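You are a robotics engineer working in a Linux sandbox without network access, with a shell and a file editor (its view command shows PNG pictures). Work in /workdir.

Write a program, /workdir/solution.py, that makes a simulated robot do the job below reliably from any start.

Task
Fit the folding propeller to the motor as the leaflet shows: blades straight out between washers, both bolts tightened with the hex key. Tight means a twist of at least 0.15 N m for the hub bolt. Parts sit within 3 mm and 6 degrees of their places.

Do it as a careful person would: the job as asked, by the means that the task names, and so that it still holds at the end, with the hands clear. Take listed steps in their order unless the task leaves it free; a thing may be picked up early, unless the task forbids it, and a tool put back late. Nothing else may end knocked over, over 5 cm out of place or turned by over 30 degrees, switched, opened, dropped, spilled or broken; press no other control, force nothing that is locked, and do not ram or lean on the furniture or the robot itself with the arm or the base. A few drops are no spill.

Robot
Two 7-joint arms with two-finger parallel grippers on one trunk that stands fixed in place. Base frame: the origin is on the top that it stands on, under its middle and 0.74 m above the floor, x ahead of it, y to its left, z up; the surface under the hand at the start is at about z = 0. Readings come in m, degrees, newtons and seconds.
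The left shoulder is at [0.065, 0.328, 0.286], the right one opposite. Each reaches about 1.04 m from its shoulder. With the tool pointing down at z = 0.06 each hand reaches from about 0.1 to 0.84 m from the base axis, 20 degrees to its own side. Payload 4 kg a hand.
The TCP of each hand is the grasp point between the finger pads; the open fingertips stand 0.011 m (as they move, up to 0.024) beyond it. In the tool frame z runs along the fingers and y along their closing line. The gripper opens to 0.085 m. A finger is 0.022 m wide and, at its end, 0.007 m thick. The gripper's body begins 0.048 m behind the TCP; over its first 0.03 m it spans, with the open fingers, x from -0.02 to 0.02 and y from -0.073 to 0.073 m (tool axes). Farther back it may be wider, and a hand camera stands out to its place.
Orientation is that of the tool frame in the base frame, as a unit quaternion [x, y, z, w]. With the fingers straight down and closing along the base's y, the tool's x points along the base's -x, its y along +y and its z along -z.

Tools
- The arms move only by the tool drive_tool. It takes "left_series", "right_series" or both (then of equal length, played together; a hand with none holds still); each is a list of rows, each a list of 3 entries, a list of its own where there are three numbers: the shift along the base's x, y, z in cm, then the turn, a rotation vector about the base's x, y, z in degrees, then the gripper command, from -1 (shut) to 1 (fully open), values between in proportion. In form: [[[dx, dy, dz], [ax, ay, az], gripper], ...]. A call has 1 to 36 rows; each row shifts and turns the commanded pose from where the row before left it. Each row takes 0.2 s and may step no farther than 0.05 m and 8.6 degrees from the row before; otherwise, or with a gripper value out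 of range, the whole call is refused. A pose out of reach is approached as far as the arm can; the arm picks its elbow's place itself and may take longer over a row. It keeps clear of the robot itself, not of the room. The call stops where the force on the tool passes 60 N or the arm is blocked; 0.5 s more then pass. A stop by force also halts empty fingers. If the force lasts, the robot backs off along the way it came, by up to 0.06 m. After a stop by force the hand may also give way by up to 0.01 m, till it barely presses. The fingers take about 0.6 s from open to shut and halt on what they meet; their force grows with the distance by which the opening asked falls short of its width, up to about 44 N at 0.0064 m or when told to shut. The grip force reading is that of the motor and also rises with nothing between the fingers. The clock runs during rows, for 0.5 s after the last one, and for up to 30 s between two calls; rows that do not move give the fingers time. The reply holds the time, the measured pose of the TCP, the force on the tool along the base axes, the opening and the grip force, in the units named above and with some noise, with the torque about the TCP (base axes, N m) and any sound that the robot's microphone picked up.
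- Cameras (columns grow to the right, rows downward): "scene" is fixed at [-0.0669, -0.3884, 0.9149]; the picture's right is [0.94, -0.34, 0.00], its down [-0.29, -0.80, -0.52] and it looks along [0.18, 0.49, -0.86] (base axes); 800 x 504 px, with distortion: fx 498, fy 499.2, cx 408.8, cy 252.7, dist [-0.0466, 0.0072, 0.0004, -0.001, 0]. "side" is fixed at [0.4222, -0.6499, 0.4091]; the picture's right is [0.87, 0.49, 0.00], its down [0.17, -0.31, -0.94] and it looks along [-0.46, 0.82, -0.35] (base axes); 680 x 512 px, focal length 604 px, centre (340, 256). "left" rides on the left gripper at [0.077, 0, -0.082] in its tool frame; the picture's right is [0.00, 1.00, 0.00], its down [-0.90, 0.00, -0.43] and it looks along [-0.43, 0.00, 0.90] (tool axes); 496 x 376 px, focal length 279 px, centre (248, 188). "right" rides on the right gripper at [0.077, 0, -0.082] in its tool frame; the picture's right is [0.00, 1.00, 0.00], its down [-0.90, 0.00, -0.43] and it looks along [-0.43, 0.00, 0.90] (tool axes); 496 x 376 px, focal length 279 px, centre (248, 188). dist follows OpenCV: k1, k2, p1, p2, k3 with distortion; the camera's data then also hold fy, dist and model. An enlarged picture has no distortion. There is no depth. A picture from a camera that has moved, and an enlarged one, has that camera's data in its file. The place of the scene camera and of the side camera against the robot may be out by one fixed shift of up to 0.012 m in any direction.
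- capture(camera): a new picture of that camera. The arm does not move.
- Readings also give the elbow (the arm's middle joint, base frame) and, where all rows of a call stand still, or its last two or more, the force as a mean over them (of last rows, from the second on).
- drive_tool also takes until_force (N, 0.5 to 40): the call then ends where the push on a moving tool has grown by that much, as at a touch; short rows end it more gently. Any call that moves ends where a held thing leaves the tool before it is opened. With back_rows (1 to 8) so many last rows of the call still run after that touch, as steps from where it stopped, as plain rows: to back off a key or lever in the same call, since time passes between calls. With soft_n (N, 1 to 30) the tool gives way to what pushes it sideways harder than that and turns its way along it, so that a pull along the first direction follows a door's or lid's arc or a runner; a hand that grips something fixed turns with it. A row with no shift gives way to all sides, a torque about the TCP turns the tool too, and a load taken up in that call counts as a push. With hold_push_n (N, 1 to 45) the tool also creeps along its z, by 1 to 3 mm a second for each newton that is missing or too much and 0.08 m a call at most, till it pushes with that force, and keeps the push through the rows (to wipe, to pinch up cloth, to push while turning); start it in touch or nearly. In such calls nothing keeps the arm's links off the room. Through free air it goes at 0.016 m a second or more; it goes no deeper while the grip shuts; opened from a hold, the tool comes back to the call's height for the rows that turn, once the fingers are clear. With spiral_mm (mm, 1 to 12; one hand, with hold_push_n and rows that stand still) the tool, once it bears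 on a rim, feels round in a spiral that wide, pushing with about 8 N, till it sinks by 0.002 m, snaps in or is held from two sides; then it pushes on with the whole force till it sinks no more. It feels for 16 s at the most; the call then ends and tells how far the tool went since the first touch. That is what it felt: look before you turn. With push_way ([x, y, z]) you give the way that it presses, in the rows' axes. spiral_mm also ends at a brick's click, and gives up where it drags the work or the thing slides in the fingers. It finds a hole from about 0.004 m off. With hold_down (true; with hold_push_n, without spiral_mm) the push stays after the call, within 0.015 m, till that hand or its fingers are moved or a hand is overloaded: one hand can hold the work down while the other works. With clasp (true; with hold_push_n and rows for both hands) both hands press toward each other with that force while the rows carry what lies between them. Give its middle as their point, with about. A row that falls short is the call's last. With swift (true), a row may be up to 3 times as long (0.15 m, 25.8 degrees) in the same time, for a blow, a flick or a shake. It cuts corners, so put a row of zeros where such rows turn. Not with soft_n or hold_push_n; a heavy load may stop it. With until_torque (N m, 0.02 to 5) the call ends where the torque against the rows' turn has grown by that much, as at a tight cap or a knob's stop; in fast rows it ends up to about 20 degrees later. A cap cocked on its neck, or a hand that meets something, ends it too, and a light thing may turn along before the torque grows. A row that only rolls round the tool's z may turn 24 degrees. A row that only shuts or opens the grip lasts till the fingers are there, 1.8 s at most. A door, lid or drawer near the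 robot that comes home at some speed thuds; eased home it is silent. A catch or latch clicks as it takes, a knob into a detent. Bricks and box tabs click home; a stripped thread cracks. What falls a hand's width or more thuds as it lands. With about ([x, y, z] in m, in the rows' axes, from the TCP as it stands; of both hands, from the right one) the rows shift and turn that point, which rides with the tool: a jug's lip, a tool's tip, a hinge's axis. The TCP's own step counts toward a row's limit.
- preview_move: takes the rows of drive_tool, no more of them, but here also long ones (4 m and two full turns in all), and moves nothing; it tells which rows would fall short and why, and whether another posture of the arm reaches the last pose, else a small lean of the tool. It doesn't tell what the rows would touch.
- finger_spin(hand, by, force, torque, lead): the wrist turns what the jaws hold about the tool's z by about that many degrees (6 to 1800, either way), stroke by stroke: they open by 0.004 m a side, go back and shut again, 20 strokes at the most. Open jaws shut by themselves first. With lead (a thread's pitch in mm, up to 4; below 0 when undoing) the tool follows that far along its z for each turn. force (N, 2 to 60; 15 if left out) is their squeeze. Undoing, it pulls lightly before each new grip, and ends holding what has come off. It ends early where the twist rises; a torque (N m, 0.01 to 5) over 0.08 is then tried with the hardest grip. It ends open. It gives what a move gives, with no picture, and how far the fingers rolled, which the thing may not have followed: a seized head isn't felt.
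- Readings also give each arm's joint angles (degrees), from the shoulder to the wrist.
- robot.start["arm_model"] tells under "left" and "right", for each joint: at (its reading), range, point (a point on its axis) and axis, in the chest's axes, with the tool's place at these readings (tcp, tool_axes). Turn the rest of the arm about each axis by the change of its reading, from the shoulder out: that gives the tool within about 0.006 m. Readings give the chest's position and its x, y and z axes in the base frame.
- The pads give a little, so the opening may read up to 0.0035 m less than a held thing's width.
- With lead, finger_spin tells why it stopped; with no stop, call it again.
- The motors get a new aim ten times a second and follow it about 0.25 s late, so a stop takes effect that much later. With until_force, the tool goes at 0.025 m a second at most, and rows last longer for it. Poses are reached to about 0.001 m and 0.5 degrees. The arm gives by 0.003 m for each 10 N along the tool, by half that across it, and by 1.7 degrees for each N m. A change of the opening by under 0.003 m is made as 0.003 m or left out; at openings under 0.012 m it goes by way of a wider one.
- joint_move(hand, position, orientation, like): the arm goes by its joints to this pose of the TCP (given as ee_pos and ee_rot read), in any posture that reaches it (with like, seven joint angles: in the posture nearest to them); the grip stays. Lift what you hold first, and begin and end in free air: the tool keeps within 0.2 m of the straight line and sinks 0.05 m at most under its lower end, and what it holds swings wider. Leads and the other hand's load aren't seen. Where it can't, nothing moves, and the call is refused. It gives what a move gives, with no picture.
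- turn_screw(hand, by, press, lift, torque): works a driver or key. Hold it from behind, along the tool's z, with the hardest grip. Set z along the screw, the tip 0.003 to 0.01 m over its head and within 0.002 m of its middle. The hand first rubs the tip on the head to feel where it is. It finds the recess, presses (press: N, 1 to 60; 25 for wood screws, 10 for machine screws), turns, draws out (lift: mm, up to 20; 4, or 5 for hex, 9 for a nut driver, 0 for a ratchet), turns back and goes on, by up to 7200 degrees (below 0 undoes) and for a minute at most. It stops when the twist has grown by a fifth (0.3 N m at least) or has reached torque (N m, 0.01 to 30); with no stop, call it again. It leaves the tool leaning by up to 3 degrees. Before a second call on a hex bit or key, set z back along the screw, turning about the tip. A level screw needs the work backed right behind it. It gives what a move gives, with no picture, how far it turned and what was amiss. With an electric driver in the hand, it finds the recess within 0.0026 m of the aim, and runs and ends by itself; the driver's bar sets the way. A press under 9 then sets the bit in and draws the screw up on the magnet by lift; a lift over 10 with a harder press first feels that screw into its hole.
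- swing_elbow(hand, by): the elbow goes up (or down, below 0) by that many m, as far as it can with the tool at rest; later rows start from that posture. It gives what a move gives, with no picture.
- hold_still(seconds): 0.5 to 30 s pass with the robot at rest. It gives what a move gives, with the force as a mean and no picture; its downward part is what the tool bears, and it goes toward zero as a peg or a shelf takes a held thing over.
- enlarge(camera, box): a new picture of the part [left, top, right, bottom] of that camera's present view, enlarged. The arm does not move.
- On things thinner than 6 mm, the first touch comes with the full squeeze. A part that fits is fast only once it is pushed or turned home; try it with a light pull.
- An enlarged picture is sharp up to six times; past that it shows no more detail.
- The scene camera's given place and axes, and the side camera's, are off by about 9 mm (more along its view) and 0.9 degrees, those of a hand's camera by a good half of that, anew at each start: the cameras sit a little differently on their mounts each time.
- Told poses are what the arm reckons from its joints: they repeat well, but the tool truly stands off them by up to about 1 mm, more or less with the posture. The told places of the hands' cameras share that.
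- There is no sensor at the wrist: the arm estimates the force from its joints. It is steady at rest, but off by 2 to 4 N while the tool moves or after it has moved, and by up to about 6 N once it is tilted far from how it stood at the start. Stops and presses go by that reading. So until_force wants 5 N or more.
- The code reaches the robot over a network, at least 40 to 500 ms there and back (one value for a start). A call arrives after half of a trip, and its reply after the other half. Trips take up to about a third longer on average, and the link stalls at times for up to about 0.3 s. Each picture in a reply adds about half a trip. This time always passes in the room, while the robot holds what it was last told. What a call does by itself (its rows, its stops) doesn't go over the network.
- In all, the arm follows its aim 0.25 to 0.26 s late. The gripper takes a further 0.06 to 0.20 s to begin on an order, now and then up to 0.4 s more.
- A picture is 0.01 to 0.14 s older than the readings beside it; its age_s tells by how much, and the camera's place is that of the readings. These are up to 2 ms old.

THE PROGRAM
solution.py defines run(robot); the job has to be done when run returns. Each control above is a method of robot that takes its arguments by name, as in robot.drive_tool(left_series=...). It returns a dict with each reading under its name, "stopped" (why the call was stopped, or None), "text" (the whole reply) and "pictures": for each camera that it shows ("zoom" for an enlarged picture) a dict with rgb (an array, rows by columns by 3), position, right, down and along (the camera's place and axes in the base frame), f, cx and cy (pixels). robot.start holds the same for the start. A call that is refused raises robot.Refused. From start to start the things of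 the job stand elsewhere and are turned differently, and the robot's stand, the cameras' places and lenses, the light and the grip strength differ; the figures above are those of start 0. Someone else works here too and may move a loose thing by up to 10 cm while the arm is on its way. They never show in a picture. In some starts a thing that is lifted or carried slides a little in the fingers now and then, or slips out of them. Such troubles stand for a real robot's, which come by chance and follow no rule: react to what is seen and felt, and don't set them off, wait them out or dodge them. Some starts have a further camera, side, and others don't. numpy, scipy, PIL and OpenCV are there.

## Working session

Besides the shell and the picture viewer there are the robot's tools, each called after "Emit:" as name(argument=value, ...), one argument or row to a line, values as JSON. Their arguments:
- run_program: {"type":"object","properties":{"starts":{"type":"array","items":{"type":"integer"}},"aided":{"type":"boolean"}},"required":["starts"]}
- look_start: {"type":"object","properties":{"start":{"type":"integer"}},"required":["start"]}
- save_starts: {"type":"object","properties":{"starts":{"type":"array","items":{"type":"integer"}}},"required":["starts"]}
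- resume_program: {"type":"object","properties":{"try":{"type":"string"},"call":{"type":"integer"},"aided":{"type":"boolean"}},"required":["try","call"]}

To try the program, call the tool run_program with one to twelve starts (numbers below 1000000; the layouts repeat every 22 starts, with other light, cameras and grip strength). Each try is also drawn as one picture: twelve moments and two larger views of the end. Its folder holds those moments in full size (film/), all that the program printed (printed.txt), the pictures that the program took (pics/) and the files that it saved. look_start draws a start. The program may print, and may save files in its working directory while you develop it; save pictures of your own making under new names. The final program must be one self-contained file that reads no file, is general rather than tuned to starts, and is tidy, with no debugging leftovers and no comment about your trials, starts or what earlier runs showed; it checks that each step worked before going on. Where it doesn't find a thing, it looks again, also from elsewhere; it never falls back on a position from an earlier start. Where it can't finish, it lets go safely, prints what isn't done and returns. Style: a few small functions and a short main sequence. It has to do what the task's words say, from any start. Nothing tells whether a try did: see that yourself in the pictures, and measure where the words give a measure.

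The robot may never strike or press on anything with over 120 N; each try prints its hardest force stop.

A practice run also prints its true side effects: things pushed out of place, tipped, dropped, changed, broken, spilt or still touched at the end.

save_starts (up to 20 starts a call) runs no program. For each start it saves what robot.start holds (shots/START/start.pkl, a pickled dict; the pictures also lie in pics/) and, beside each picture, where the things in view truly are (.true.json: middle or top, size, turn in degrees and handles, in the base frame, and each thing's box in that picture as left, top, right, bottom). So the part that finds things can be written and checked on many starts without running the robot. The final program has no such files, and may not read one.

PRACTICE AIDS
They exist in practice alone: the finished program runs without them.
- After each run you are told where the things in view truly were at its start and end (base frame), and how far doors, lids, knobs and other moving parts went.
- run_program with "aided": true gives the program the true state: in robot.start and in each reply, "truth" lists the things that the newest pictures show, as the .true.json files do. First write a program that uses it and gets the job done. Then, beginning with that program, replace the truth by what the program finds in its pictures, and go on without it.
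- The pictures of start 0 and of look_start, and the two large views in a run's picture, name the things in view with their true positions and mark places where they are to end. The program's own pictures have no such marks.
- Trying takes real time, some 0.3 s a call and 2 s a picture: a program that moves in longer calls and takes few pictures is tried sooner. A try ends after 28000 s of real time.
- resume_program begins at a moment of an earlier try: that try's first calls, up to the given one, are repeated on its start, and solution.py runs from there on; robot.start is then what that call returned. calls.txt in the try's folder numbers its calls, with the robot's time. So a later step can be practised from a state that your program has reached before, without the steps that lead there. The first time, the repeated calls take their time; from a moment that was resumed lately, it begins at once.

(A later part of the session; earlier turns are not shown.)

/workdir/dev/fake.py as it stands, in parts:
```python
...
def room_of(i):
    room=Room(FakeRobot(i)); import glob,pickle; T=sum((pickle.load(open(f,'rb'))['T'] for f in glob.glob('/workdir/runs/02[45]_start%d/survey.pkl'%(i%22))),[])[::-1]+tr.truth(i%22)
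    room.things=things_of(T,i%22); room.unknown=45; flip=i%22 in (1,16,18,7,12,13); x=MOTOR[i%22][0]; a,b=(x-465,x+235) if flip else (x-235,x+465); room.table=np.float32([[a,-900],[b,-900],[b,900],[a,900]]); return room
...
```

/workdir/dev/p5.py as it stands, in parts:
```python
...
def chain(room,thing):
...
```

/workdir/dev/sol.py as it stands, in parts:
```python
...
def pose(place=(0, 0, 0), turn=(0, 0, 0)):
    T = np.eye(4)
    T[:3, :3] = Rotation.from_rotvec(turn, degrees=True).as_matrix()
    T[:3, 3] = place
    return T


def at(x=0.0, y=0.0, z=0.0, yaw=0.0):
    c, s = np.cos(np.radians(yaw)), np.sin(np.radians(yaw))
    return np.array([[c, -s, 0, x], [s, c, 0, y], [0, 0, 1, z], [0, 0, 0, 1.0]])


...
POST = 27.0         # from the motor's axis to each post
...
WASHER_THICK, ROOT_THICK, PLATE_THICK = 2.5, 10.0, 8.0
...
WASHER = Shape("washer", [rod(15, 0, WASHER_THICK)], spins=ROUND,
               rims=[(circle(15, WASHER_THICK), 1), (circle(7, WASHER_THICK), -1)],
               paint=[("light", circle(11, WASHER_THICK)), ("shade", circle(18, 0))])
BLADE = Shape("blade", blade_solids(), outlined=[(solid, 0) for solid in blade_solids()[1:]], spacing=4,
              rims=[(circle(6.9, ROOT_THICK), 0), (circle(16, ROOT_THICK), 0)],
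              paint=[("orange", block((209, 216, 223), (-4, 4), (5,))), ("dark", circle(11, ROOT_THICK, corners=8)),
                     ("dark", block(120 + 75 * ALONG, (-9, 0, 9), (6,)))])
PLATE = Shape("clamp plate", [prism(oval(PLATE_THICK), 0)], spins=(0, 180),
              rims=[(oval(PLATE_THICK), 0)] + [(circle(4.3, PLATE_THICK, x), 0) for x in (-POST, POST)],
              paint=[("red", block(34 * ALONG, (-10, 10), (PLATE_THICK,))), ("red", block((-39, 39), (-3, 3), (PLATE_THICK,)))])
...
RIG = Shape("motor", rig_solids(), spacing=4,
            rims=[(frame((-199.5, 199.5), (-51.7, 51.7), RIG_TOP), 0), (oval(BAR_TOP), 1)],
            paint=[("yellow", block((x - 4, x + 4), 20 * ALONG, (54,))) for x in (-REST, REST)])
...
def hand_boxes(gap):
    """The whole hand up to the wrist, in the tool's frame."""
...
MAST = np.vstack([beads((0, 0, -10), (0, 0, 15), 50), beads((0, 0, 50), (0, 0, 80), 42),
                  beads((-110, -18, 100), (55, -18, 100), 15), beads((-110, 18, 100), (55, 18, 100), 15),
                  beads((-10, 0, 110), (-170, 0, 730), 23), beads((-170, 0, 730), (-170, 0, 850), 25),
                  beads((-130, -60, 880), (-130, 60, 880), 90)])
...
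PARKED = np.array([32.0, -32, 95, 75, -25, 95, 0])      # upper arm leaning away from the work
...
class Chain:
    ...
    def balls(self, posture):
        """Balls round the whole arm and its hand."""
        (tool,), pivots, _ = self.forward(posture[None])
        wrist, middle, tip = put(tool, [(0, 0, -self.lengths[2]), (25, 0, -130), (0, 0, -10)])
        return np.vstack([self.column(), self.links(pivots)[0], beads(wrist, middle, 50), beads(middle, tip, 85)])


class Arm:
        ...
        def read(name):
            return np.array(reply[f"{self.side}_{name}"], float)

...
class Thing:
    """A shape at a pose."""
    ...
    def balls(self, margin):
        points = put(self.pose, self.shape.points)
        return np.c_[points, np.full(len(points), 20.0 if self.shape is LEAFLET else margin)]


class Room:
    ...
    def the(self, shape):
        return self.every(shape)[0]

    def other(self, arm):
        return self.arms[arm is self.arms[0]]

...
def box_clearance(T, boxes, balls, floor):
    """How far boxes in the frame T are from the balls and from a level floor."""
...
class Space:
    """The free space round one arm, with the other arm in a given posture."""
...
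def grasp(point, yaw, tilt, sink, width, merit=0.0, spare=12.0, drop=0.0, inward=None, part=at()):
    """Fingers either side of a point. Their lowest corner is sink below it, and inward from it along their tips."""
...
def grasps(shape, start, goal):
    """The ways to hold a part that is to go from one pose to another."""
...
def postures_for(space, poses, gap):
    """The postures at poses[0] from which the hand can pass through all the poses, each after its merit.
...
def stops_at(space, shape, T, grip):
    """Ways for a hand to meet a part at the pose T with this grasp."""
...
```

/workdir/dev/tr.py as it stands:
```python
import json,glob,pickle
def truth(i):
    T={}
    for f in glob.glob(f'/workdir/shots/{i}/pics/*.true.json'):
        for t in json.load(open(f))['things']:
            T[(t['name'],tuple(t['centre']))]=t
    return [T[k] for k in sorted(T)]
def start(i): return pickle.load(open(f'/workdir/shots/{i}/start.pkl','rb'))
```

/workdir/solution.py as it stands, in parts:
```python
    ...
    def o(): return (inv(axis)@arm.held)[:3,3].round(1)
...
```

```bash
cd /workdir/dev; cat /tmp/l1a.txt | tail -n +2; pgrep -f l1.py; cat > l3.py <<'EOF'
from fake import *
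import sol,sys,time
room=room_of(7); rig=room.the(RIG)
room.things=[t for t in room.things if t.shape not in (WASHER,BLADE)]+[Thing(BLADE,rig.pose@at(yaw=y)@at(POST,0,54.5)) for y in (0,180)]
p=room.the(PLATE)
for arm in room.arms:
    sp=Space(room,arm,without=p)
    print(arm.side,[(len(stops_at(sp,PLATE,p.pose,g)),len(stops_at(sp,PLATE,rig.pose@at(z=67),g))) for g in grasps(PLATE,p.pose,p.pose)])
import glob
print(open('/workdir/runs/030_start7/trace.txt').read().split('STEP')[0][-900:])
EOF
OMP_NUM_THREADS=1 python3 l3.py
```

```text
1 cpu 89 [60, 180] wal:L2 s0 z115 j84 | wal:L3 s1 z137 j115 | blr:L4 s1 z115 j93 | bll:L2 s3 z140 j56 | wal:L15 s11 z277 j525 t6 | wal:L3 s2 z127 j92 | clr:L2 s2 z127 j114 | bol:L11 s91 z91 j353 | bol:L7 s90 z80 j224 | bol:L3 s1 z128 j112 | bol:L4 s91 z146 j151 t4 | bol:L6 s90 z99 j186 | bol:L16 s4 z347 j442 t8 | hel:L3 s3 z110 j106 | hel:L1 s1 z109 j48 | hel:L3 s2 z109 j120
6519
6521
left [(0, 26), (0, 0), (0, 29), (0, 30), (0, 28), (0, 27), (0, 30), (0, 26), (0, 0), (0, 29), (0, 30), (0, 28), (0, 27), (0, 30), (0, 0), (0, 27), (0, 29), (0, 28), (0, 27), (0, 27), (0, 30)]
right [(0, 0), (0, 0), (0, 0), (0, 13), (0, 19), (0, 0), (0, 12), (0, 0), (0, 0), (0, 0), (0, 4), (0, 11), (0, 0), (0, 23), (0, 0), (0, 0), (0, 8), (0, 19), (0, 21), (0, 0), (0, 0)]
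bolt q0.92 n73 [ 0.7  0.1 -0.  -0.   0.   0.3] TRUE-seen [-0.1 -0.2  0.2] yaw 89.8 tilt 0.0
[38]    #10 stray bolt 0.91 f483 [135. 122.   8.] slant 90 head -140 TRUE-seen [-0.2  0.1  0.5] yaw 6.9 tilt 90.0
[38]    #11 stray bolt 0.55 f483 [268.  55.   8.] slant 90 head 105 TRUE-seen [-112.2   15.3    3.5] yaw -11.6 tilt 0.0
[38]    #12 stray bolt 0.52 f483 [269. 146.   8.] slant 90 head -13 TRUE-seen [-121.3  -19.4    0.5] yaw 48.6 tilt 90.0
[39]    #13 stray bolt 0.96 f1626 [138. 125.  11.] slant 90 head -143 TRUE-seen [-0.2  0.3  0.5] yaw -2.2 tilt 90.0
[39] things [('motor', 146, -252, 21), ('tray', 169, 100, 6), ('hex k', 95, 99, 100), ('blade', 113, -686, 6), ('blade', 189, -496, 6), ('clamp', 63, -210, 4), ('leafl', -200, -350, 100), ('washe', 198, 125, 16), ('washe', 198, 75, 16), ('washe', 245, 125, 16), ('washe', 245, 75, 16), ('bolt', 155, 75, 17), ('bolt', 138, 125, 11)]
[39] 
```

```bash
cd /workdir/dev; pkill -f l1.py; cat /tmp/l1a.txt | tail -n +3; cat > l3.py <<'EOF'
from fake import *
import sol,sys,time
room=room_of(7); rig=room.the(RIG)
room.things=[t for t in room.things if t.shape not in (WASHER,BLADE)]+[Thing(BLADE,rig.pose@at(yaw=y)@at(POST,0,54.5)) for y in (0,180)]
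p=room.the(PLATE)
def why(sp,T,boxes):
    out={}
    for n,b in [('mast',MAST+(0,0,0,13)),('other',room.other(sp.arm).chain.balls(PARKED)+(0,0,0,13)),('col',sp.column)]+[(t.shape.name[:5],t.balls(0)) for t in room.things if t is not p]:
        c=box_clearance(T,boxes,b,-99)
        if c<.5: out[n]=round(c)
    return out
for arm in room.arms:
    sp=Space(room,arm,without=p)
    for x,tilt,spare in product((0,-18,18,-27,27),(0,15,35,-15),(12,)):
        g=grasp((x,0,PLATE_THICK),0,tilt,5,34,0,spare); o=[]
        for spin in (0,180):
            T=p.pose@at(yaw=spin)@inv(g.in_hand); w=why(sp,T,hand_boxes(g.opening)); w2=why(sp,at(z=60)@T,hand_boxes(46))
            o.append((w,w2,len(postures_for(sp,[at(z=z)@T for z in (60,30,0)],g.opening))))
        print(arm.side[0],x,tilt,*o)
EOF
OMP_NUM_THREADS=1 python3 l3.py
```

```text
8 cpu 109 [120, 180] wal:L4 s2 z115 j136 | wal:L4 s2 z115 j155 | blr:L3 s2 z114 j122 | blr:L15 s3 z196 j469 t4 | wal:L4 s3 z127 j181 | wal:L4 s2 z127 j150 | clr:L2 s1 z127 j54 | bol:L4 s3 z128 j153 | bor:L8 s91 z72 j290 | bol:L6 s90 z67 j168 | bol:L4 s3 z128 j165 | hel:L5 s2 z121 j196 | hel:L1 s0 z110 j12 | hel:L4 s2 z109 j174
19 cpu 114 [180, 180] wal:L2 s0 z115 j79 | wal:L2 s0 z115 j97 | bll:L2 s2 z114 j63 | blr:L2 s1 z114 j75 | wal:L2 s0 z127 j98 | wal:L2 s0 z127 j94 | cll:L1 s1 z127 j45 | bol:L2 s0 z128 j88 | bol:L2 s0 z128 j100 | hel:L4 s2 z145 j147 | hel:L1 s0 z110 j17 | hel:L2 s1 z109 j122
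l 0 0 ({'motor': 0}, {}, 0) ({'other': -34, 'motor': 0}, {'other': -34}, 0)
l 0 15 ({'other': -56, 'motor': 0}, {'other': -43}, 0) ({'other': -8, 'motor': 0}, {'other': -9}, 0)
l 0 35 ({'other': -66, 'motor': 0}, {'other': -80}, 0) ({'blade': 0}, {}, 0)
l 0 -15 ({'motor': 0}, {}, 0) ({'other': -60, 'motor': 0}, {'other': -60}, 0)
l -18 0 ({'motor': 0}, {}, 0) ({'other': -42, 'motor': 0}, {'other': -42}, 0)
l -18 15 ({'other': -39, 'motor': 0}, {'other': -27}, 0) ({'other': -24, 'motor': 0}, {'other': -25}, 0)
l -18 35 ({'other': -66, 'motor': 0}, {'other': -91}, 0) ({'motor': 0}, {}, 0)
l -18 -15 ({'motor': 0, 'blade': 0}, {}, 0) ({'other': -72, 'motor': 0}, {'other': -60}, 0)
l 18 0 ({'other': -13, 'motor': 0}, {'other': -13}, 0) ({'other': -19, 'motor': 0}, {'other': -19}, 0)
l 18 15 ({'other': -72, 'motor': 0}, {'other': -58}, 0) ({'motor': 0, 'blade': 0}, {}, 0)
l 18 35 ({'other': -66, 'motor': 0}, {'other': -66}, 0) ({'motor': 0, 'blade': 0}, {}, 0)
l 18 -15 ({'motor': 0}, {}, 0) ({'other': -49, 'motor': 0}, {'other': -49}, 0)
l -27 0 ({'motor': 0}, {}, 0) ({'other': -50, 'motor': 0}, {'other': -50}, 0)
l -27 15 ({'other': -31, 'motor': 0}, {'other': -18}, 0) ({'other': -31, 'motor': 0}, {'other': -31}, 0)
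l -27 35 ({'other': -66, 'motor': 0}, {'other': -95}, 0) ({'motor': 0}, {}, 0)
l -27 -15 ({'motor': 0, 'blade': 0}, {}, 0) ({'other': -80, 'motor': 0}, {'other': -65}, 0)
l 27 0 ({'other': -21, 'motor': 0}, {'other': -21}, 0) ({'other': -11, 'motor': 0}, {'other': -11}, 0)
l 27 15 ({'other': -80, 'motor': 0}, {'other': -65}, 0) ({'motor': 0, 'blade': 0}, {}, 0)
l 27 35 ({'other': -66, 'motor': 0}, {'other': -66}, 0) ({'motor': 0, 'blade': 0}, {}, 0)
l 27 -15 ({'motor': 0}, {}, 0) ({'other': -40, 'motor': 0}, {'other': -40}, 0)
r 0 0 ({'motor': 0}, {}, 0) ({'col': -34, 'motor': 0}, {'col': -34}, 0)
r 0 15 ({'col': -54, 'motor': 0}, {'col': -33}, 0) ({'col': -8, 'motor': 0}, {'col': -9}, 0)
r 0 35 ({'col': -66, 'motor': 0}, {'col': -66}, 0) ({'blade': 0}, {}, 0)
r 0 -15 ({'motor': 0}, {}, 0) ({'col': -60, 'motor': 0}, {'col': -60}, 0)
r -18 0 ({'motor': 0}, {}, 0) ({'col': -42, 'motor': 0}, {'col': -42}, 0)
r -18 15 ({'col': -39, 'motor': 0}, {'col': -17}, 0) ({'col': -24, 'motor': 0}, {'col': -25}, 0)
r -18 35 ({'col': -66, 'motor': 0}, {'col': -66}, 0) ({'motor': 0}, {}, 0)
r -18 -15 ({'motor': 0, 'blade': 0}, {}, 0) ({'col': -65, 'motor': 0}, {'col': -60}, 0)
r 18 0 ({'col': -13, 'motor': 0}, {'col': -13}, 0) ({'col': -19, 'motor': 0}, {'col': -19}, 0)
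r 18 15 ({'col': -65, 'motor': 0}, {'col': -47}, 0) ({'motor': 0, 'blade': 0}, {}, 0)
r 18 35 ({'col': -66, 'motor': 0}, {'col': -66}, 0) ({'motor': 0, 'blade': 0}, {}, 0)
r 18 -15 ({'motor': 0}, {}, 0) ({'col': -49, 'motor': 0}, {'col': -49}, 0)
r -27 0 ({'motor': 0}, {}, 0) ({'col': -50, 'motor': 0}, {'col': -50}, 0)
r -27 15 ({'col': -31, 'motor': 0}, {'col': -9}, 0) ({'col': -31, 'motor': 0}, {'col': -31}, 0)
r -27 35 ({'col': -66, 'motor': 0}, {'col': -66}, 0) ({'motor': 0}, {}, 0)
r -27 -15 ({'motor': 0, 'blade': 0}, {}, 0) ({'col': -69, 'motor': 0}, {'col': -60}, 0)
r 27 0 ({'col': -21, 'motor': 0}, {'col': -21}, 0) ({'col': -11, 'motor': 0}, {'col': -11}, 0)
r 27 15 ({'col': -69, 'motor': 0}, {'col': -54}, 0) ({'motor': 0, 'blade': 0}, {}, 0)
r 27 35 ({'col': -66, 'motor': 0}, {'col': -66}, 0) ({'motor': 0, 'blade': 0}, {}, 0)
r 27 -15 ({'motor': 0}, {}, 0) ({'col': -40, 'motor': 0}, {'col': -40}, 0)
```

View /workdir/shots/7/pics/000_scene.png

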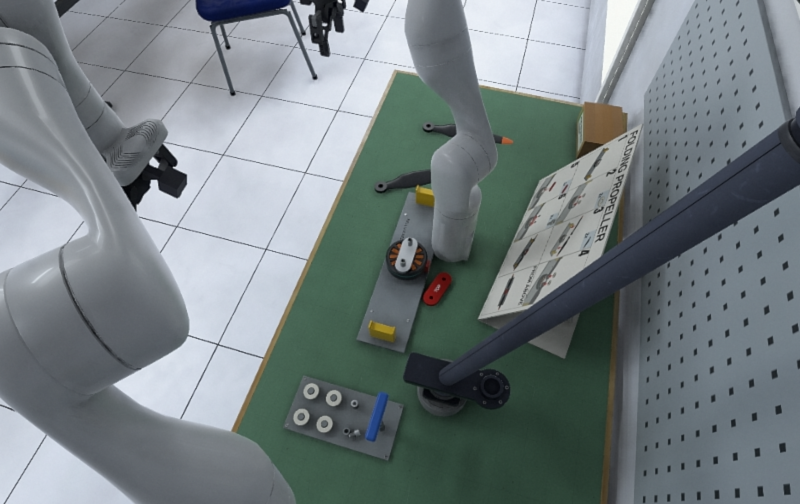

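```bash
cd /workdir/dev; wc -l src/*.py; cat src/a_geometry.py src/b_shapes.py src/c_pictures.py
```

```text
  146 src/a_geometry.py
  148 src/b_shapes.py
  182 src/c_pictures.py
  206 src/d_arms.py
  135 src/e_room.py
  244 src/f_planning.py
  169 src/g_finding.py
  188 src/h_handling.py
  134 src/i_key.py
   69 src/j_main.py
 1621 total
"""Fits the folding propeller to the motor and tightens both bolts with the hex key.

Lengths are in mm and angles in degrees. A pose is a 4 x 4 matrix in the base frame.
The sections: geometry, shapes, pictures, arms, room, planning, finding, handling, key work, main.
"""
from collections import namedtuple
from contextlib import suppress
from functools import cached_property
from itertools import accumulate, islice, product

import cv2
import numpy as np
from numpy.linalg import inv, norm
from scipy.spatial import ConvexHull
from scipy.spatial.distance import cdist
from scipy.spatial.transform import Rotation

DICE = np.random.default_rng(1)


class Trouble(Exception):
    """A step did not work."""


class Lost(Trouble):
    """A thing is not where it was taken to be."""

    def __init__(self, thing):
        super().__init__(f"a {thing.shape.name} is lost")
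        self.thing = thing


# ---------------------------------------------------------------- geometry

def pose(place=(0, 0, 0), turn=(0, 0, 0)):
    T = np.eye(4)
    T[:3, :3] = Rotation.from_rotvec(turn, degrees=True).as_matrix()
    T[:3, 3] = place
    return T


def at(x=0.0, y=0.0, z=0.0, yaw=0.0):
    c, s = np.cos(np.radians(yaw)), np.sin(np.radians(yaw))
    return np.array([[c, -s, 0, x], [s, c, 0, y], [0, 0, 1, z], [0, 0, 0, 1.0]])


def put(T, points):
    return np.asarray(points, float) @ T[:3, :3].T + T[:3, 3]


def nudged(T, step):
    """T shifted by step[:3] and turned about its own origin by step[3:], in the base axes."""
    N = pose(turn=step[3:]) @ T
    N[:3, 3] = T[:3, 3] + step[:3]
    return N


def step_between(A, B):
    """The step that nudges pose A into pose B."""
    turn = Rotation.from_matrix(B[:3, :3] @ A[:3, :3].T).as_rotvec(degrees=True)
    return np.r_[B[:3, 3] - A[:3, 3], turn]


def distance(A, B):
    return norm(A[:3, 3] - B[:3, 3])


def heading(vector):
    return np.degrees(np.arctan2(vector[1], vector[0]))


def slant(T):
    """How far the pose's z axis is from straight up."""
    return np.degrees(np.arccos(np.clip(T[2, 2], -1, 1)))


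def pointing_down(tilt):
    """The tool turned fingers down, the camera on the -x side and raised by the tilt."""
    return pose(turn=(0, 180 + tilt, 0))


def rotations(axis, angles):
    """Rotation matrices about one axis, for many angles."""
    x, y, z = axis
    K, a = np.array([[0, -z, y], [z, 0, -x], [-y, x, 0]]), np.radians(angles)[:, None, None]
    return np.eye(3) + np.sin(a) * K + (1 - np.cos(a)) * (K @ K)


def circle(radius, z, x=0.0, y=0.0, corners=32):
    a = np.linspace(0, 2 * np.pi, corners, endpoint=False)
    return np.c_[x + radius * np.cos(a), y + radius * np.sin(a), np.full(corners, float(z))]


def oval(z):
    """The outline that the hub's bar and the clamp plate share."""
    rim = circle(17, z, corners=36) @ at(yaw=5)[:3, :3].T
    rim[:, 0] += POST * np.sign(rim[:, 0])
    return rim


def prism(rim, bottom):
    return np.vstack([rim, rim * (1, 1, 0) + (0, 0, bottom)])


def rod(radius, bottom, top, x=0.0, y=0.0):
    return prism(circle(radius, top, x, y), bottom)


def block(xs, ys, zs):
    return np.array(list(product(xs, ys, zs)), float)


def rounded(solid, radius):
    """A solid grown by a radius on all sides."""
    ways = np.array([way for way in product((-1, 0, 1), repeat=3) if any(way)])
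    return (solid[:, None] + radius * ways / norm(ways, axis=1)[:, None]).reshape(-1, 3)


def skin(solid, spacing):
    """Points all over the surface of a convex solid."""
    points = []
    for a, b, c in solid[ConvexHull(solid).simplices]:
        t = np.linspace(0, 1, int(2 * max(norm(b - a), norm(c - a), norm(c - b)) / spacing) + 2)
        u, v = (w.reshape(-1, 1) for w in np.meshgrid(t, t))
        points.append((a + u * (b - a) + v * (c - a))[(u + v)[:, 0] <= 1.0001])
    points = np.vstack(points)
    return points[np.unique(np.round(points / spacing), axis=0, return_index=True)[1]]


def bounds(solids, rounding=0.0):
    """Rows of middle, half size and corner radius of the box round each solid."""
    return np.array([[*(s.max(0) + s.min(0)) / 2, *np.ptp(s, axis=0) / 2, rounding] for s in solids])


def box_distance(points, boxes):
    """For each point, how far it is from the nearest of the boxes."""
    out = np.maximum(np.abs(points[:, None] - boxes[:, :3]) - boxes[:, 3:6], 0)
    return (np.sqrt((out * out).sum(2)) - boxes[:, 6]).min(1)


def beads(a, b, radius):
    """A row of balls (x, y, z, radius) from a to b."""
    count = int(norm(np.subtract(b, a)) / (0.45 * radius)) + 2
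    return np.c_[np.linspace(a, b, count), np.full(count, float(radius))]


# ---------------------------------------------------------------- shapes

POST = 27.0         # from the motor's axis to each post
REST = 177.0        # from the motor's axis to each blade rest
BAR_TOP, POST_TOP, RIG_TOP = 52.0, 70.3, 9.0
TRAY_TOP, SLEEVE_TOP, TUBE_TOP = 5.0, 12.5, 45.0
WASHER_THICK, ROOT_THICK, PLATE_THICK = 2.5, 10.0, 8.0
SHANK, BOLT_LONG, PITCH = 12.0, 20.0, 1.25
KEY_LONG = 122.0
PEGS = [at(x, y, 15.0) for x in (-103, -150) for y in (-25, 25)]     # in the tray's frame
SLEEVES = [at(-60, y, TRAY_TOP) for y in (-25, 25)]


class Shape:
    """A rigid thing, as convex solids, and the edges and colours by which a picture shows it.

    rims: closed edges, each with 1 if it is brighter inside, -1 if darker, 0 if either.
    outlined: the solids whose silhouette counts as an edge too, each with the same kind of number.
    paint: pairs of a colour and points that show it. A search begins from the first colour.
    spins: the turns about z that leave the thing looking the same.
    """

    def __init__(self, name, solids=(), rims=(), outlined=(), paint=(), spins=(0,), spacing=3.0):
        self.name, self.solids, self.rims, self.outlined = name, solids, rims, outlined
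        self.paint, self.spins = paint, spins
        self.boxes = bounds(solids) if solids else None
        self.points = np.vstack([skin(s, spacing) for s in solids]) if solids else None

    def placed(self, T):
        return [put(T, s) for s in self.solids]


def blade_solids():
    """The root ring, then the airfoil between stations of x, half chord, half thickness, twist and height."""
    stations = [(13, 10.7, 3, 0, 6), (35, 12.1, 2.7, 7, 6), (60, 20, 2.5, 17, 6.3), (90, 22, 2.2, 15, 6),
                (130, 20, 1.9, 11, 5.3), (170, 16.6, 1.5, 8, 4.6), (207, 12.2, 1.2, 4, 4.2),
                (227.5, 8, 1, 3, 4), (234.5, 3.3, 0.8, 3, 4)]
    cuts = [put(pose((x, 0, z), (twist, 0, 0)), circle(1, 0, corners=12)[:, ::-1] * (0, chord, thick))
            for x, chord, thick, twist, z in stations]
    return [rod(16, 0, ROOT_THICK)] + [np.vstack(pair) for pair in zip(cuts, cuts[1:])]


def rig_solids():
    """The base plate, the motor with its bar and posts, and the blade rests with their lips."""
    motor = [block((-199.5, 199.5), (-51.7, 51.7), (RIG_TOP - 1, RIG_TOP)), rod(46, RIG_TOP, 42),
             block((-8, 8), (-54, 54), (RIG_TOP, 30))]
    bar = [prism(oval(BAR_TOP), 42)] + [rod(6.5, BAR_TOP, POST_TOP, x) for x in (-POST, POST)]
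    rests = [block((x - 8, x + 8), (-26, 26), (RIG_TOP, 54)) for x in (-REST, REST)]
    lips = [block((x - 8, x + 8), (y - 2, y + 2), (54, 60)) for x in (-REST, REST) for y in (-24, 24)]
    return motor + bar + rests + lips


def tray_solids():
    """The base plate, the key's tube, the washers' pegs and the bolts' sleeves."""
    pegs = [rod(6.5, TRAY_TOP, 18, *T[:2, 3]) for T in PEGS]
    sleeves = [rod(6.5, TRAY_TOP, SLEEVE_TOP, *T[:2, 3]) for T in SLEEVES]
    return [block((-180, 30), (-51.8, 51.8), (TRAY_TOP - 1, TRAY_TOP)), rod(6.5, TRAY_TOP, TUBE_TOP)] + pegs + sleeves


def frame(xs, ys, z):
    return block(xs, ys, (z,))[[0, 1, 3, 2]]


def leaflet_face(heights, ys):
    return np.array([(0.7 * z, y, z) for z in heights for y in ys], float)


ROUND = tuple(range(0, 360, 15))
BOLT_SOLIDS = [rod(6.5, SHANK, BOLT_LONG), np.vstack([rod(3.7, 1.8, SHANK), circle(2.2, 0)])]
KEY_SOLIDS = [rounded(block((-35, 35), (-4, 4), (KEY_LONG - 13, KEY_LONG - 5)), 5), prism(circle(3.46, KEY_LONG - 18, corners=6), 0)]
ALONG = np.linspace(-1, 1, 9)

WASHER = Shape("washer", [rod(15, 0, WASHER_THICK)], spins=ROUND,
               rims=[(circle(15, WASHER_THICK), 1), (circle(7, WASHER_THICK), -1)],
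               paint=[("light", circle(11, WASHER_THICK)), ("shade", circle(18, 0))])
BLADE = Shape("blade", blade_solids(), outlined=[(solid, 0) for solid in blade_solids()[1:]], spacing=4,
              rims=[(circle(6.9, ROOT_THICK), 0), (circle(16, ROOT_THICK), 0)],
              paint=[("orange", block((209, 216, 223), (-4, 4), (5,))), ("dark", circle(11, ROOT_THICK, corners=8)),
                     ("dark", block(120 + 75 * ALONG, (-9, 0, 9), (6,)))])
PLATE = Shape("clamp plate", [prism(oval(PLATE_THICK), 0)], spins=(0, 180),
              rims=[(oval(PLATE_THICK), 0)] + [(circle(4.3, PLATE_THICK, x), 0) for x in (-POST, POST)],
              paint=[("red", block(34 * ALONG, (-10, 10), (PLATE_THICK,))), ("red", block((-39, 39), (-3, 3), (PLATE_THICK,)))])
BOLT = Shape("bolt", BOLT_SOLIDS, outlined=[(solid, 1) for solid in BOLT_SOLIDS], spins=ROUND, spacing=2,
             rims=[(circle(6.45, BOLT_LONG), 0)],
             paint=[("light", np.vstack([block((0,), (-4, 0, 4), (14, 16, 18)), block((0,), (-2, 0, 2), (3, 6, 9))])),
                    ("shade", np.vstack([block((0,), (-8.5, 8.5), (13, 16, 19)), block((0,), (-6, 6), (3, 6, 9))]))])
KEY = Shape("hex key", KEY_SOLIDS, outlined=list(zip(KEY_SOLIDS, (0, -1))), spins=(0, 180),
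            paint=[("blue", block(35 * ALONG, (-4, 4), (KEY_LONG - 3,)))])
RIG = Shape("motor", rig_solids(), spacing=4,
            rims=[(frame((-199.5, 199.5), (-51.7, 51.7), RIG_TOP), 0), (oval(BAR_TOP), 1)],
            paint=[("yellow", block((x - 4, x + 4), 20 * ALONG, (54,))) for x in (-REST, REST)])
TRAY = Shape("tray", tray_solids(), rims=[(frame((-180, 30), (-51.8, 51.8), TRAY_TOP), 0)],
             paint=[("blue", block((-3, 3), (-3, 3), (TRAY_TOP + KEY_LONG - 3,))),
                    ("grey", block(-95 + 75 * ALONG, (-44, 0, 44), (TRAY_TOP,))),
                    ("green", block(-95 + 75 * ALONG, (-58, 58), (0,))),
                    ("grey", block((-176,), 8 * ALONG, (TRAY_TOP,))), ("green", block((-186,), 8 * ALONG, (0,)))])
LEAFLET = Shape("leaflet", [np.vstack([leaflet_face((0, 265), (-210, 210)), block((185,), (-210, 210), (0,))])], spacing=20,
                paint=[("grey", leaflet_face((3, 10, 25, 50), np.linspace(-206, 206, 22))),
                       ("grey", leaflet_face((4, 10, 20, 40, 70, 100), (-206, -190, 190, 206))),
                       ("green", block((-4, -12, -30), np.linspace(-206, 206, 22), (0,))),
                       ("green", block((-2, 3), (-260, -230, -214, 214, 230, 260), (0,)))])

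HEAD = Shape("bolt head", rims=[(circle(6.4, 0), 1)])

COUNT = {RIG: 1, TRAY: 1, KEY: 1, LEAFLET: 1, BLADE: 2, PLATE: 1, WASHER: 4, BOLT: 2}
MARKS = {       # what shows, from close by, where the seats on a thing are
    PLATE: PLATE,
    RIG: Shape("posts", rims=[(circle(4.7, POST_TOP, x), -1) for x in (-POST, POST)]),
    TRAY: Shape("bores", rims=[(circle(3.7, SLEEVE_TOP, *T[:2, 3]), -1) for T in SLEEVES] + [(circle(4.1, TUBE_TOP), -1)])}


def finger_reach(gap):
    """How far the fingertips stand beyond the TCP."""
    return np.interp(gap, (0, 21, 30, 42.4, 64.5, 85.3), (24, 24, 23.5, 22.3, 18, 11))


def finger_solids(gap):
    """Pads, finger backs and lower links, in the tool's frame."""
    g, tip = gap / 2, finger_reach(gap)
    sizes = [(11, 6.5, 38, 0), (8, 13, 45, 6), (14, 31, 62, 39)]
    return [block((-x, x), (side * g, side * (g + thick)), (tip - back, tip - front))
            for x, thick, back, front in sizes for side in (-1, 1)]


def hand_boxes(gap):
    """The whole hand up to the wrist, in the tool's frame."""
    tip, wide = finger_reach(gap), 61 + 0.14 * gap
    waist = (gap / 2 + 31 + wide) / 2
    body = [block((-19, 19), (-waist, waist), (tip - 76, tip - 60)), block((-8, 8), (-wide, wide), (-92, tip - 74)),
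            block((-19, 19), (-42, 42), (-100, -48)), block((-53, -30), (-16, 16), (-120, -81)),
            block((37, 97), (-14, 14), (-118, -82)), block((30, 79), (-44, 44), (-168, -134))]
    tubes = [(0, 0, -195, 0, 0, 65, 38), (0, 0, -295, 0, 0, 15, 46)]
    return np.vstack([bounds(finger_solids(gap) + body), tubes])


def pad_marks(gap):
    """The light flanks of both pads, as the hand's camera sees them."""
    tip = finger_reach(gap) - 3.8
    flanks = [block((11,), (s * (gap / 2 + 1.37), s * (gap / 2 + 6.38)), (tip - 33.8, tip)) for s in (-1, 1)]
    return Shape("fingers", rims=[(flank[[0, 1, 3, 2]], 0) for flank in flanks])


MAST = np.vstack([beads((0, 0, -10), (0, 0, 15), 50), beads((0, 0, 50), (0, 0, 80), 42),
                  beads((-110, -18, 100), (55, -18, 100), 15), beads((-110, 18, 100), (55, 18, 100), 15),
                  beads((-10, 0, 110), (-170, 0, 730), 23), beads((-170, 0, 730), (-170, 0, 850), 25),
                  beads((-130, -60, 880), (-130, 60, 880), 90)])


# ---------------------------------------------------------------- pictures

Fit = namedtuple("Fit", "pose quality seen")    # quality: share of the edges in view that were found
HUES = {"red": (-14, 10, 0.55), "orange": (11, 33, 0.5), "yellow": (37, 60, 0.5), "green": (100, 160, 0.17),
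        "blue": (205, 235, 0.45)}       # from, to, least saturation


class View:
    """One picture with the pose of its camera (x right, y down, z along the view)."""

    def __init__(self, picture, camera):
        self.rgb, self.camera = np.asarray(picture["rgb"]), camera
        self.focal, self.centre = picture["f"], np.array([picture["cx"], picture["cy"]]) - 0.5
        self.size = np.array(self.rgb.shape[1::-1])
        self.smooth = cv2.GaussianBlur(np.sqrt(self.rgb.astype(np.float32) * 255), (0, 0), 0.9)
        self.hand = []      # solids of the robot that stand in the way

    @cached_property
    def colours(self):
        """For each colour, the pixels that show it."""
        hue, strength, value = cv2.split(cv2.cvtColor(cv2.blur(self.rgb, (2, 2)) / np.float32(255), cv2.COLOR_RGB2HSV))
        found = {name: ((hue - low) % 360 < high - low) & (strength > least) for name, (low, high, least) in HUES.items()}
        dark = value < 0.75 * np.median(value[found["green"]] if found["green"].any() else value)
        found.update(dark=dark & (strength < 0.25) & ~found["green"], grey=~dark & (strength < 0.17))
        return {name: pixels.astype(np.float32) for name, pixels in found.items()}

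    def project(self, points):
        p = (points - self.camera[:3, 3]) @ self.camera[:3, :3]
        return p[..., :2] / np.maximum(p[..., 2:], 5) * self.focal + self.centre

    def ground(self, pixel, z):
        """The point at height z that a pixel shows."""
        ray = self.camera[:3, :3] @ np.r_[(pixel - self.centre) / self.focal, 1]
        return self.camera[:3, 3] + ray * (z - self.camera[2, 3]) / ray[2]

    def scale(self, point):
        """Pixels for each mm at a point."""
        return self.focal / max(5, (point - self.camera[:3, 3]) @ self.camera[:3, 2])

    def sample(self, image, pixels):
        pixels = pixels.astype(np.float32)
        return cv2.remap(image, pixels[..., 0], pixels[..., 1], cv2.INTER_LINEAR, borderMode=cv2.BORDER_REPLICATE)

    def brightness(self, points):
        return self.sample(self.smooth, self.project(points)[None])[0].mean(1)

    def cover(self, solids, rim=3):
        """For each pixel, the top height of the solids that it shows, with a rim round them."""
        mask = np.zeros(self.rgb.shape[:2], np.float32)
        for solid in sorted(solids, key=lambda s: s[:, 2].max()):
            outline = cv2.convexHull(self.project(solid).clip(-9999, 9999).astype(np.int32))
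            cv2.fillConvexPoly(mask, outline, max(solid[:, 2].max(), 0.1))
        return cv2.dilate(mask, np.ones((2 * rim + 1,) * 2, np.uint8))

    def shows(self, points, mask):
        """Which points are in the picture and not under something in the mask."""
        pixels = self.project(points)
        inside = ((pixels > 3) & (pixels < self.size - 4)).all(-1)
        column, row = np.moveaxis(np.where(inside[..., None], pixels, 0).astype(int), -1, 0)
        return inside & (mask[row, column] <= np.maximum(points[..., 2], 0))


def along_loop(view, T, loop, polarity):
    """Rows of point, outward direction in the picture and polarity, every few pixels round a loop."""
    pixels = view.project(put(T, loop)).clip(-3000, 3000)
    sides = np.roll(pixels, -1, 0) - pixels
    lengths = norm(sides, axis=1) + 1e-9
    ends = np.cumsum(lengths)
    marks = np.arange(0.5, ends[-1], np.clip(ends[-1] / 60, 2, 5))
    i = np.searchsorted(ends, marks)
    share = 1 - (ends[i] - marks) / lengths[i]
    points = loop[i] + share[:, None] * (np.roll(loop, -1, 0)[i] - loop[i])
    way = np.sign(np.sum(pixels[:, 0] * sides[:, 1] - pixels[:, 1] * sides[:, 0]))
    return np.c_[points, way * sides[i, ::-1] * (1, -1) / lengths[i, None], np.full(len(i), polarity)]


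def model_edges(view, shape, T, mask):
    """The edges of a shape at pose T that the view should show."""
    facing = not shape.solids or T[:3, 2] @ (view.camera[:3, 3] - T[:3, 3]) > 0.25 * distance(view.camera, T)
    rows = [along_loop(view, T, loop, polarity) for loop, polarity in shape.rims if facing]
    hulls = [view.project(put(T, solid)).astype(np.float32) for solid, _ in shape.outlined]
    whole = view.cover(shape.placed(T), 0) if hulls else None
    for (solid, polarity), pixels in zip(shape.outlined, hulls):
        edge = along_loop(view, T, solid[cv2.convexHull(pixels, returnPoints=False)[:, 0]], polarity)
        if len(edge):
            beyond = view.project(put(T, edge[:, :3])) + 3 * edge[:, 3:5]
            rows.append(edge[view.sample(whole, beyond[None])[0] == 0])
    rows = np.vstack(rows + [np.zeros((0, 6))])
    return rows[view.shows(put(T, rows[:, :3]), mask)]


def contrast(change, polarity):
    """Edge strength from the colour change outward, counting only the right sense."""
    return norm(change, axis=-1) * (polarity * change.sum(-1) <= 0)


def nearest_edges(view, pixels, rows, span):
    """For each model point, the offset to the likeliest edge within span pixels, and its strength."""
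    steps = np.arange(-span - 1.5, span + 1.6, 0.5)
    profile = view.sample(view.smooth, pixels[:, None] + steps[:, None] * rows[:, None, 3:5])
    power = contrast(profile[:, 4:] - profile[:, :-4], rows[:, 5:]) / 2
    left, middle, right, steps = power[:, :-2], power[:, 1:-1], power[:, 2:], steps[3:-3]
    peak = (middle >= left) & (middle > right)
    best = np.argmax(peak * np.sqrt(middle) * np.exp(-0.5 * (steps / span) ** 2), 1)
    a, b, c, is_peak = (v[np.arange(len(best)), best] for v in (left, middle, right, peak))
    return steps[best] + 0.25 * (a - c) / np.minimum(a - 2 * b + c, -1e-6), b * is_peak


def slide(view, shape, T, mask, reach):
    """Slides a shape over the picture by up to reach mm. Gives its best score and pose."""
    rows = model_edges(view, shape, T, mask)
    if len(rows) < 12:
        return 0.0, T
    rows = rows[::len(rows) // 90 + 1]
    middle = put(T, rows[:, :3]).mean(0)
    span = reach * view.scale(middle)
    stride = max(1.0, span / 16)
    steps = np.arange(-int(span / stride), int(span / stride) + 1) * stride
    shifts = np.array(list(product(steps, steps)))
    pixels, across = view.project(put(T, rows[:, :3])) + shifts[:, None], rows[:, 3:5] * max(1.2, 0.75 * stride)
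    change = view.sample(view.smooth, pixels + across) - view.sample(view.smooth, pixels - across)
    power = contrast(change, rows[:, 5])
    scores = (power / (power + 25)).mean(1) * (1 - 0.15 * (norm(shifts, axis=1) / max(span, 1)) ** 2)
    best = np.argmax(scores)
    ray = middle - view.camera[:3, 3]
    sideways = view.camera[:3, :2] @ shifts[best] / view.scale(middle)
    if ray[2] < -0.5 * norm(ray):
        sideways -= ray * sideways[2] / ray[2]
    return scores[best], at(*sideways) @ T


def refine(view, shape, T, mask, doubt, spans=(6, 3, 2)):
    """Pulls a pose onto the picture's edges. doubt: its uncertainty, as a step of six numbers."""
    step, stiffness = np.zeros(6), np.diag(1 / np.square(doubt))
    for span in (*spans, None):
        rows = model_edges(view, shape, nudged(T, step), mask)
        if len(rows) < 12:
            return Fit(T, 0.0, len(rows))

        def offsets(s):
            return (view.project(put(nudged(T, s), rows[:, :3])) * rows[:, 3:5]).sum(1)

        found, power = nearest_edges(view, view.project(put(nudged(T, step), rows[:, :3])), rows, span or 3)
        if span is None:
            near = abs(found) < np.clip(0.3 * view.scale(T[:3, 3]), 1.3, 2.5)
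            return Fit(nudged(T, step), np.mean(near & (power > 2.5)), len(rows))
        wanted = offsets(step) + found
        for _ in range(5):
            error = offsets(step) - wanted
            slope = np.stack([(offsets(step + d) - wanted - error) / 0.01 for d in 0.01 * np.eye(6)], 1)
            weight = power / (power + 6) / (1 + (error / (0.25 * span)) ** 2) * min(1, 60 / len(rows)) * 2
            step = step - np.linalg.solve(slope.T * weight @ slope + stiffness,
                                          slope.T * weight @ error + stiffness @ step)


def match(view, shape, guesses, reach, doubt, hidden=()):
    """The best fit of a shape within reach mm of any of the guessed poses."""
    mask = view.cover([*view.hand, *hidden])
    trials = sorted((slide(view, shape, T, mask, reach) for T in guesses), key=lambda trial: -trial[0])
    return max((refine(view, shape, T, mask, doubt) for _, T in trials[:3]), key=lambda fit: fit.quality)


def agreement(views, shape, poses):
    """For each of many poses, how well the colours in the views agree with the shape's paint."""
    shares, masks = [], [view.cover(view.hand, 5) for view in views]
    for colour, marks in shape.paint:
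        points = marks @ poses[:, :3, :3].transpose(0, 2, 1) + poses[:, None, :3, 3]
        seen = np.array([view.shows(points, mask) for view, mask in zip(views, masks)])
        right = np.array([view.sample(view.colours[colour], view.project(points)) for view in views])
        shares.append((seen * right).sum((0, 2)) / np.maximum(seen.sum((0, 2)), 0.5 * len(marks)))
    return np.mean(shares, 0)


def best_painted(views, shape, poses, spread):
    """The pose near any of the given ones that agrees best with the colours, after its agreement."""
    for scale in spread * np.array([1, 0.5, 0.25, 0.1]):
        best = np.array(poses)[np.argsort(agreement(views, shape, np.array(poses)))[-20:]]
        poses = [T @ at(*DICE.normal(0, scale, 4) * (1, 1, 0, 0.3)) for T in best for _ in range(20)] + list(best)
    scores = agreement(views, shape, np.array(poses))
    return scores.max(), poses[np.argmax(scores)]
```

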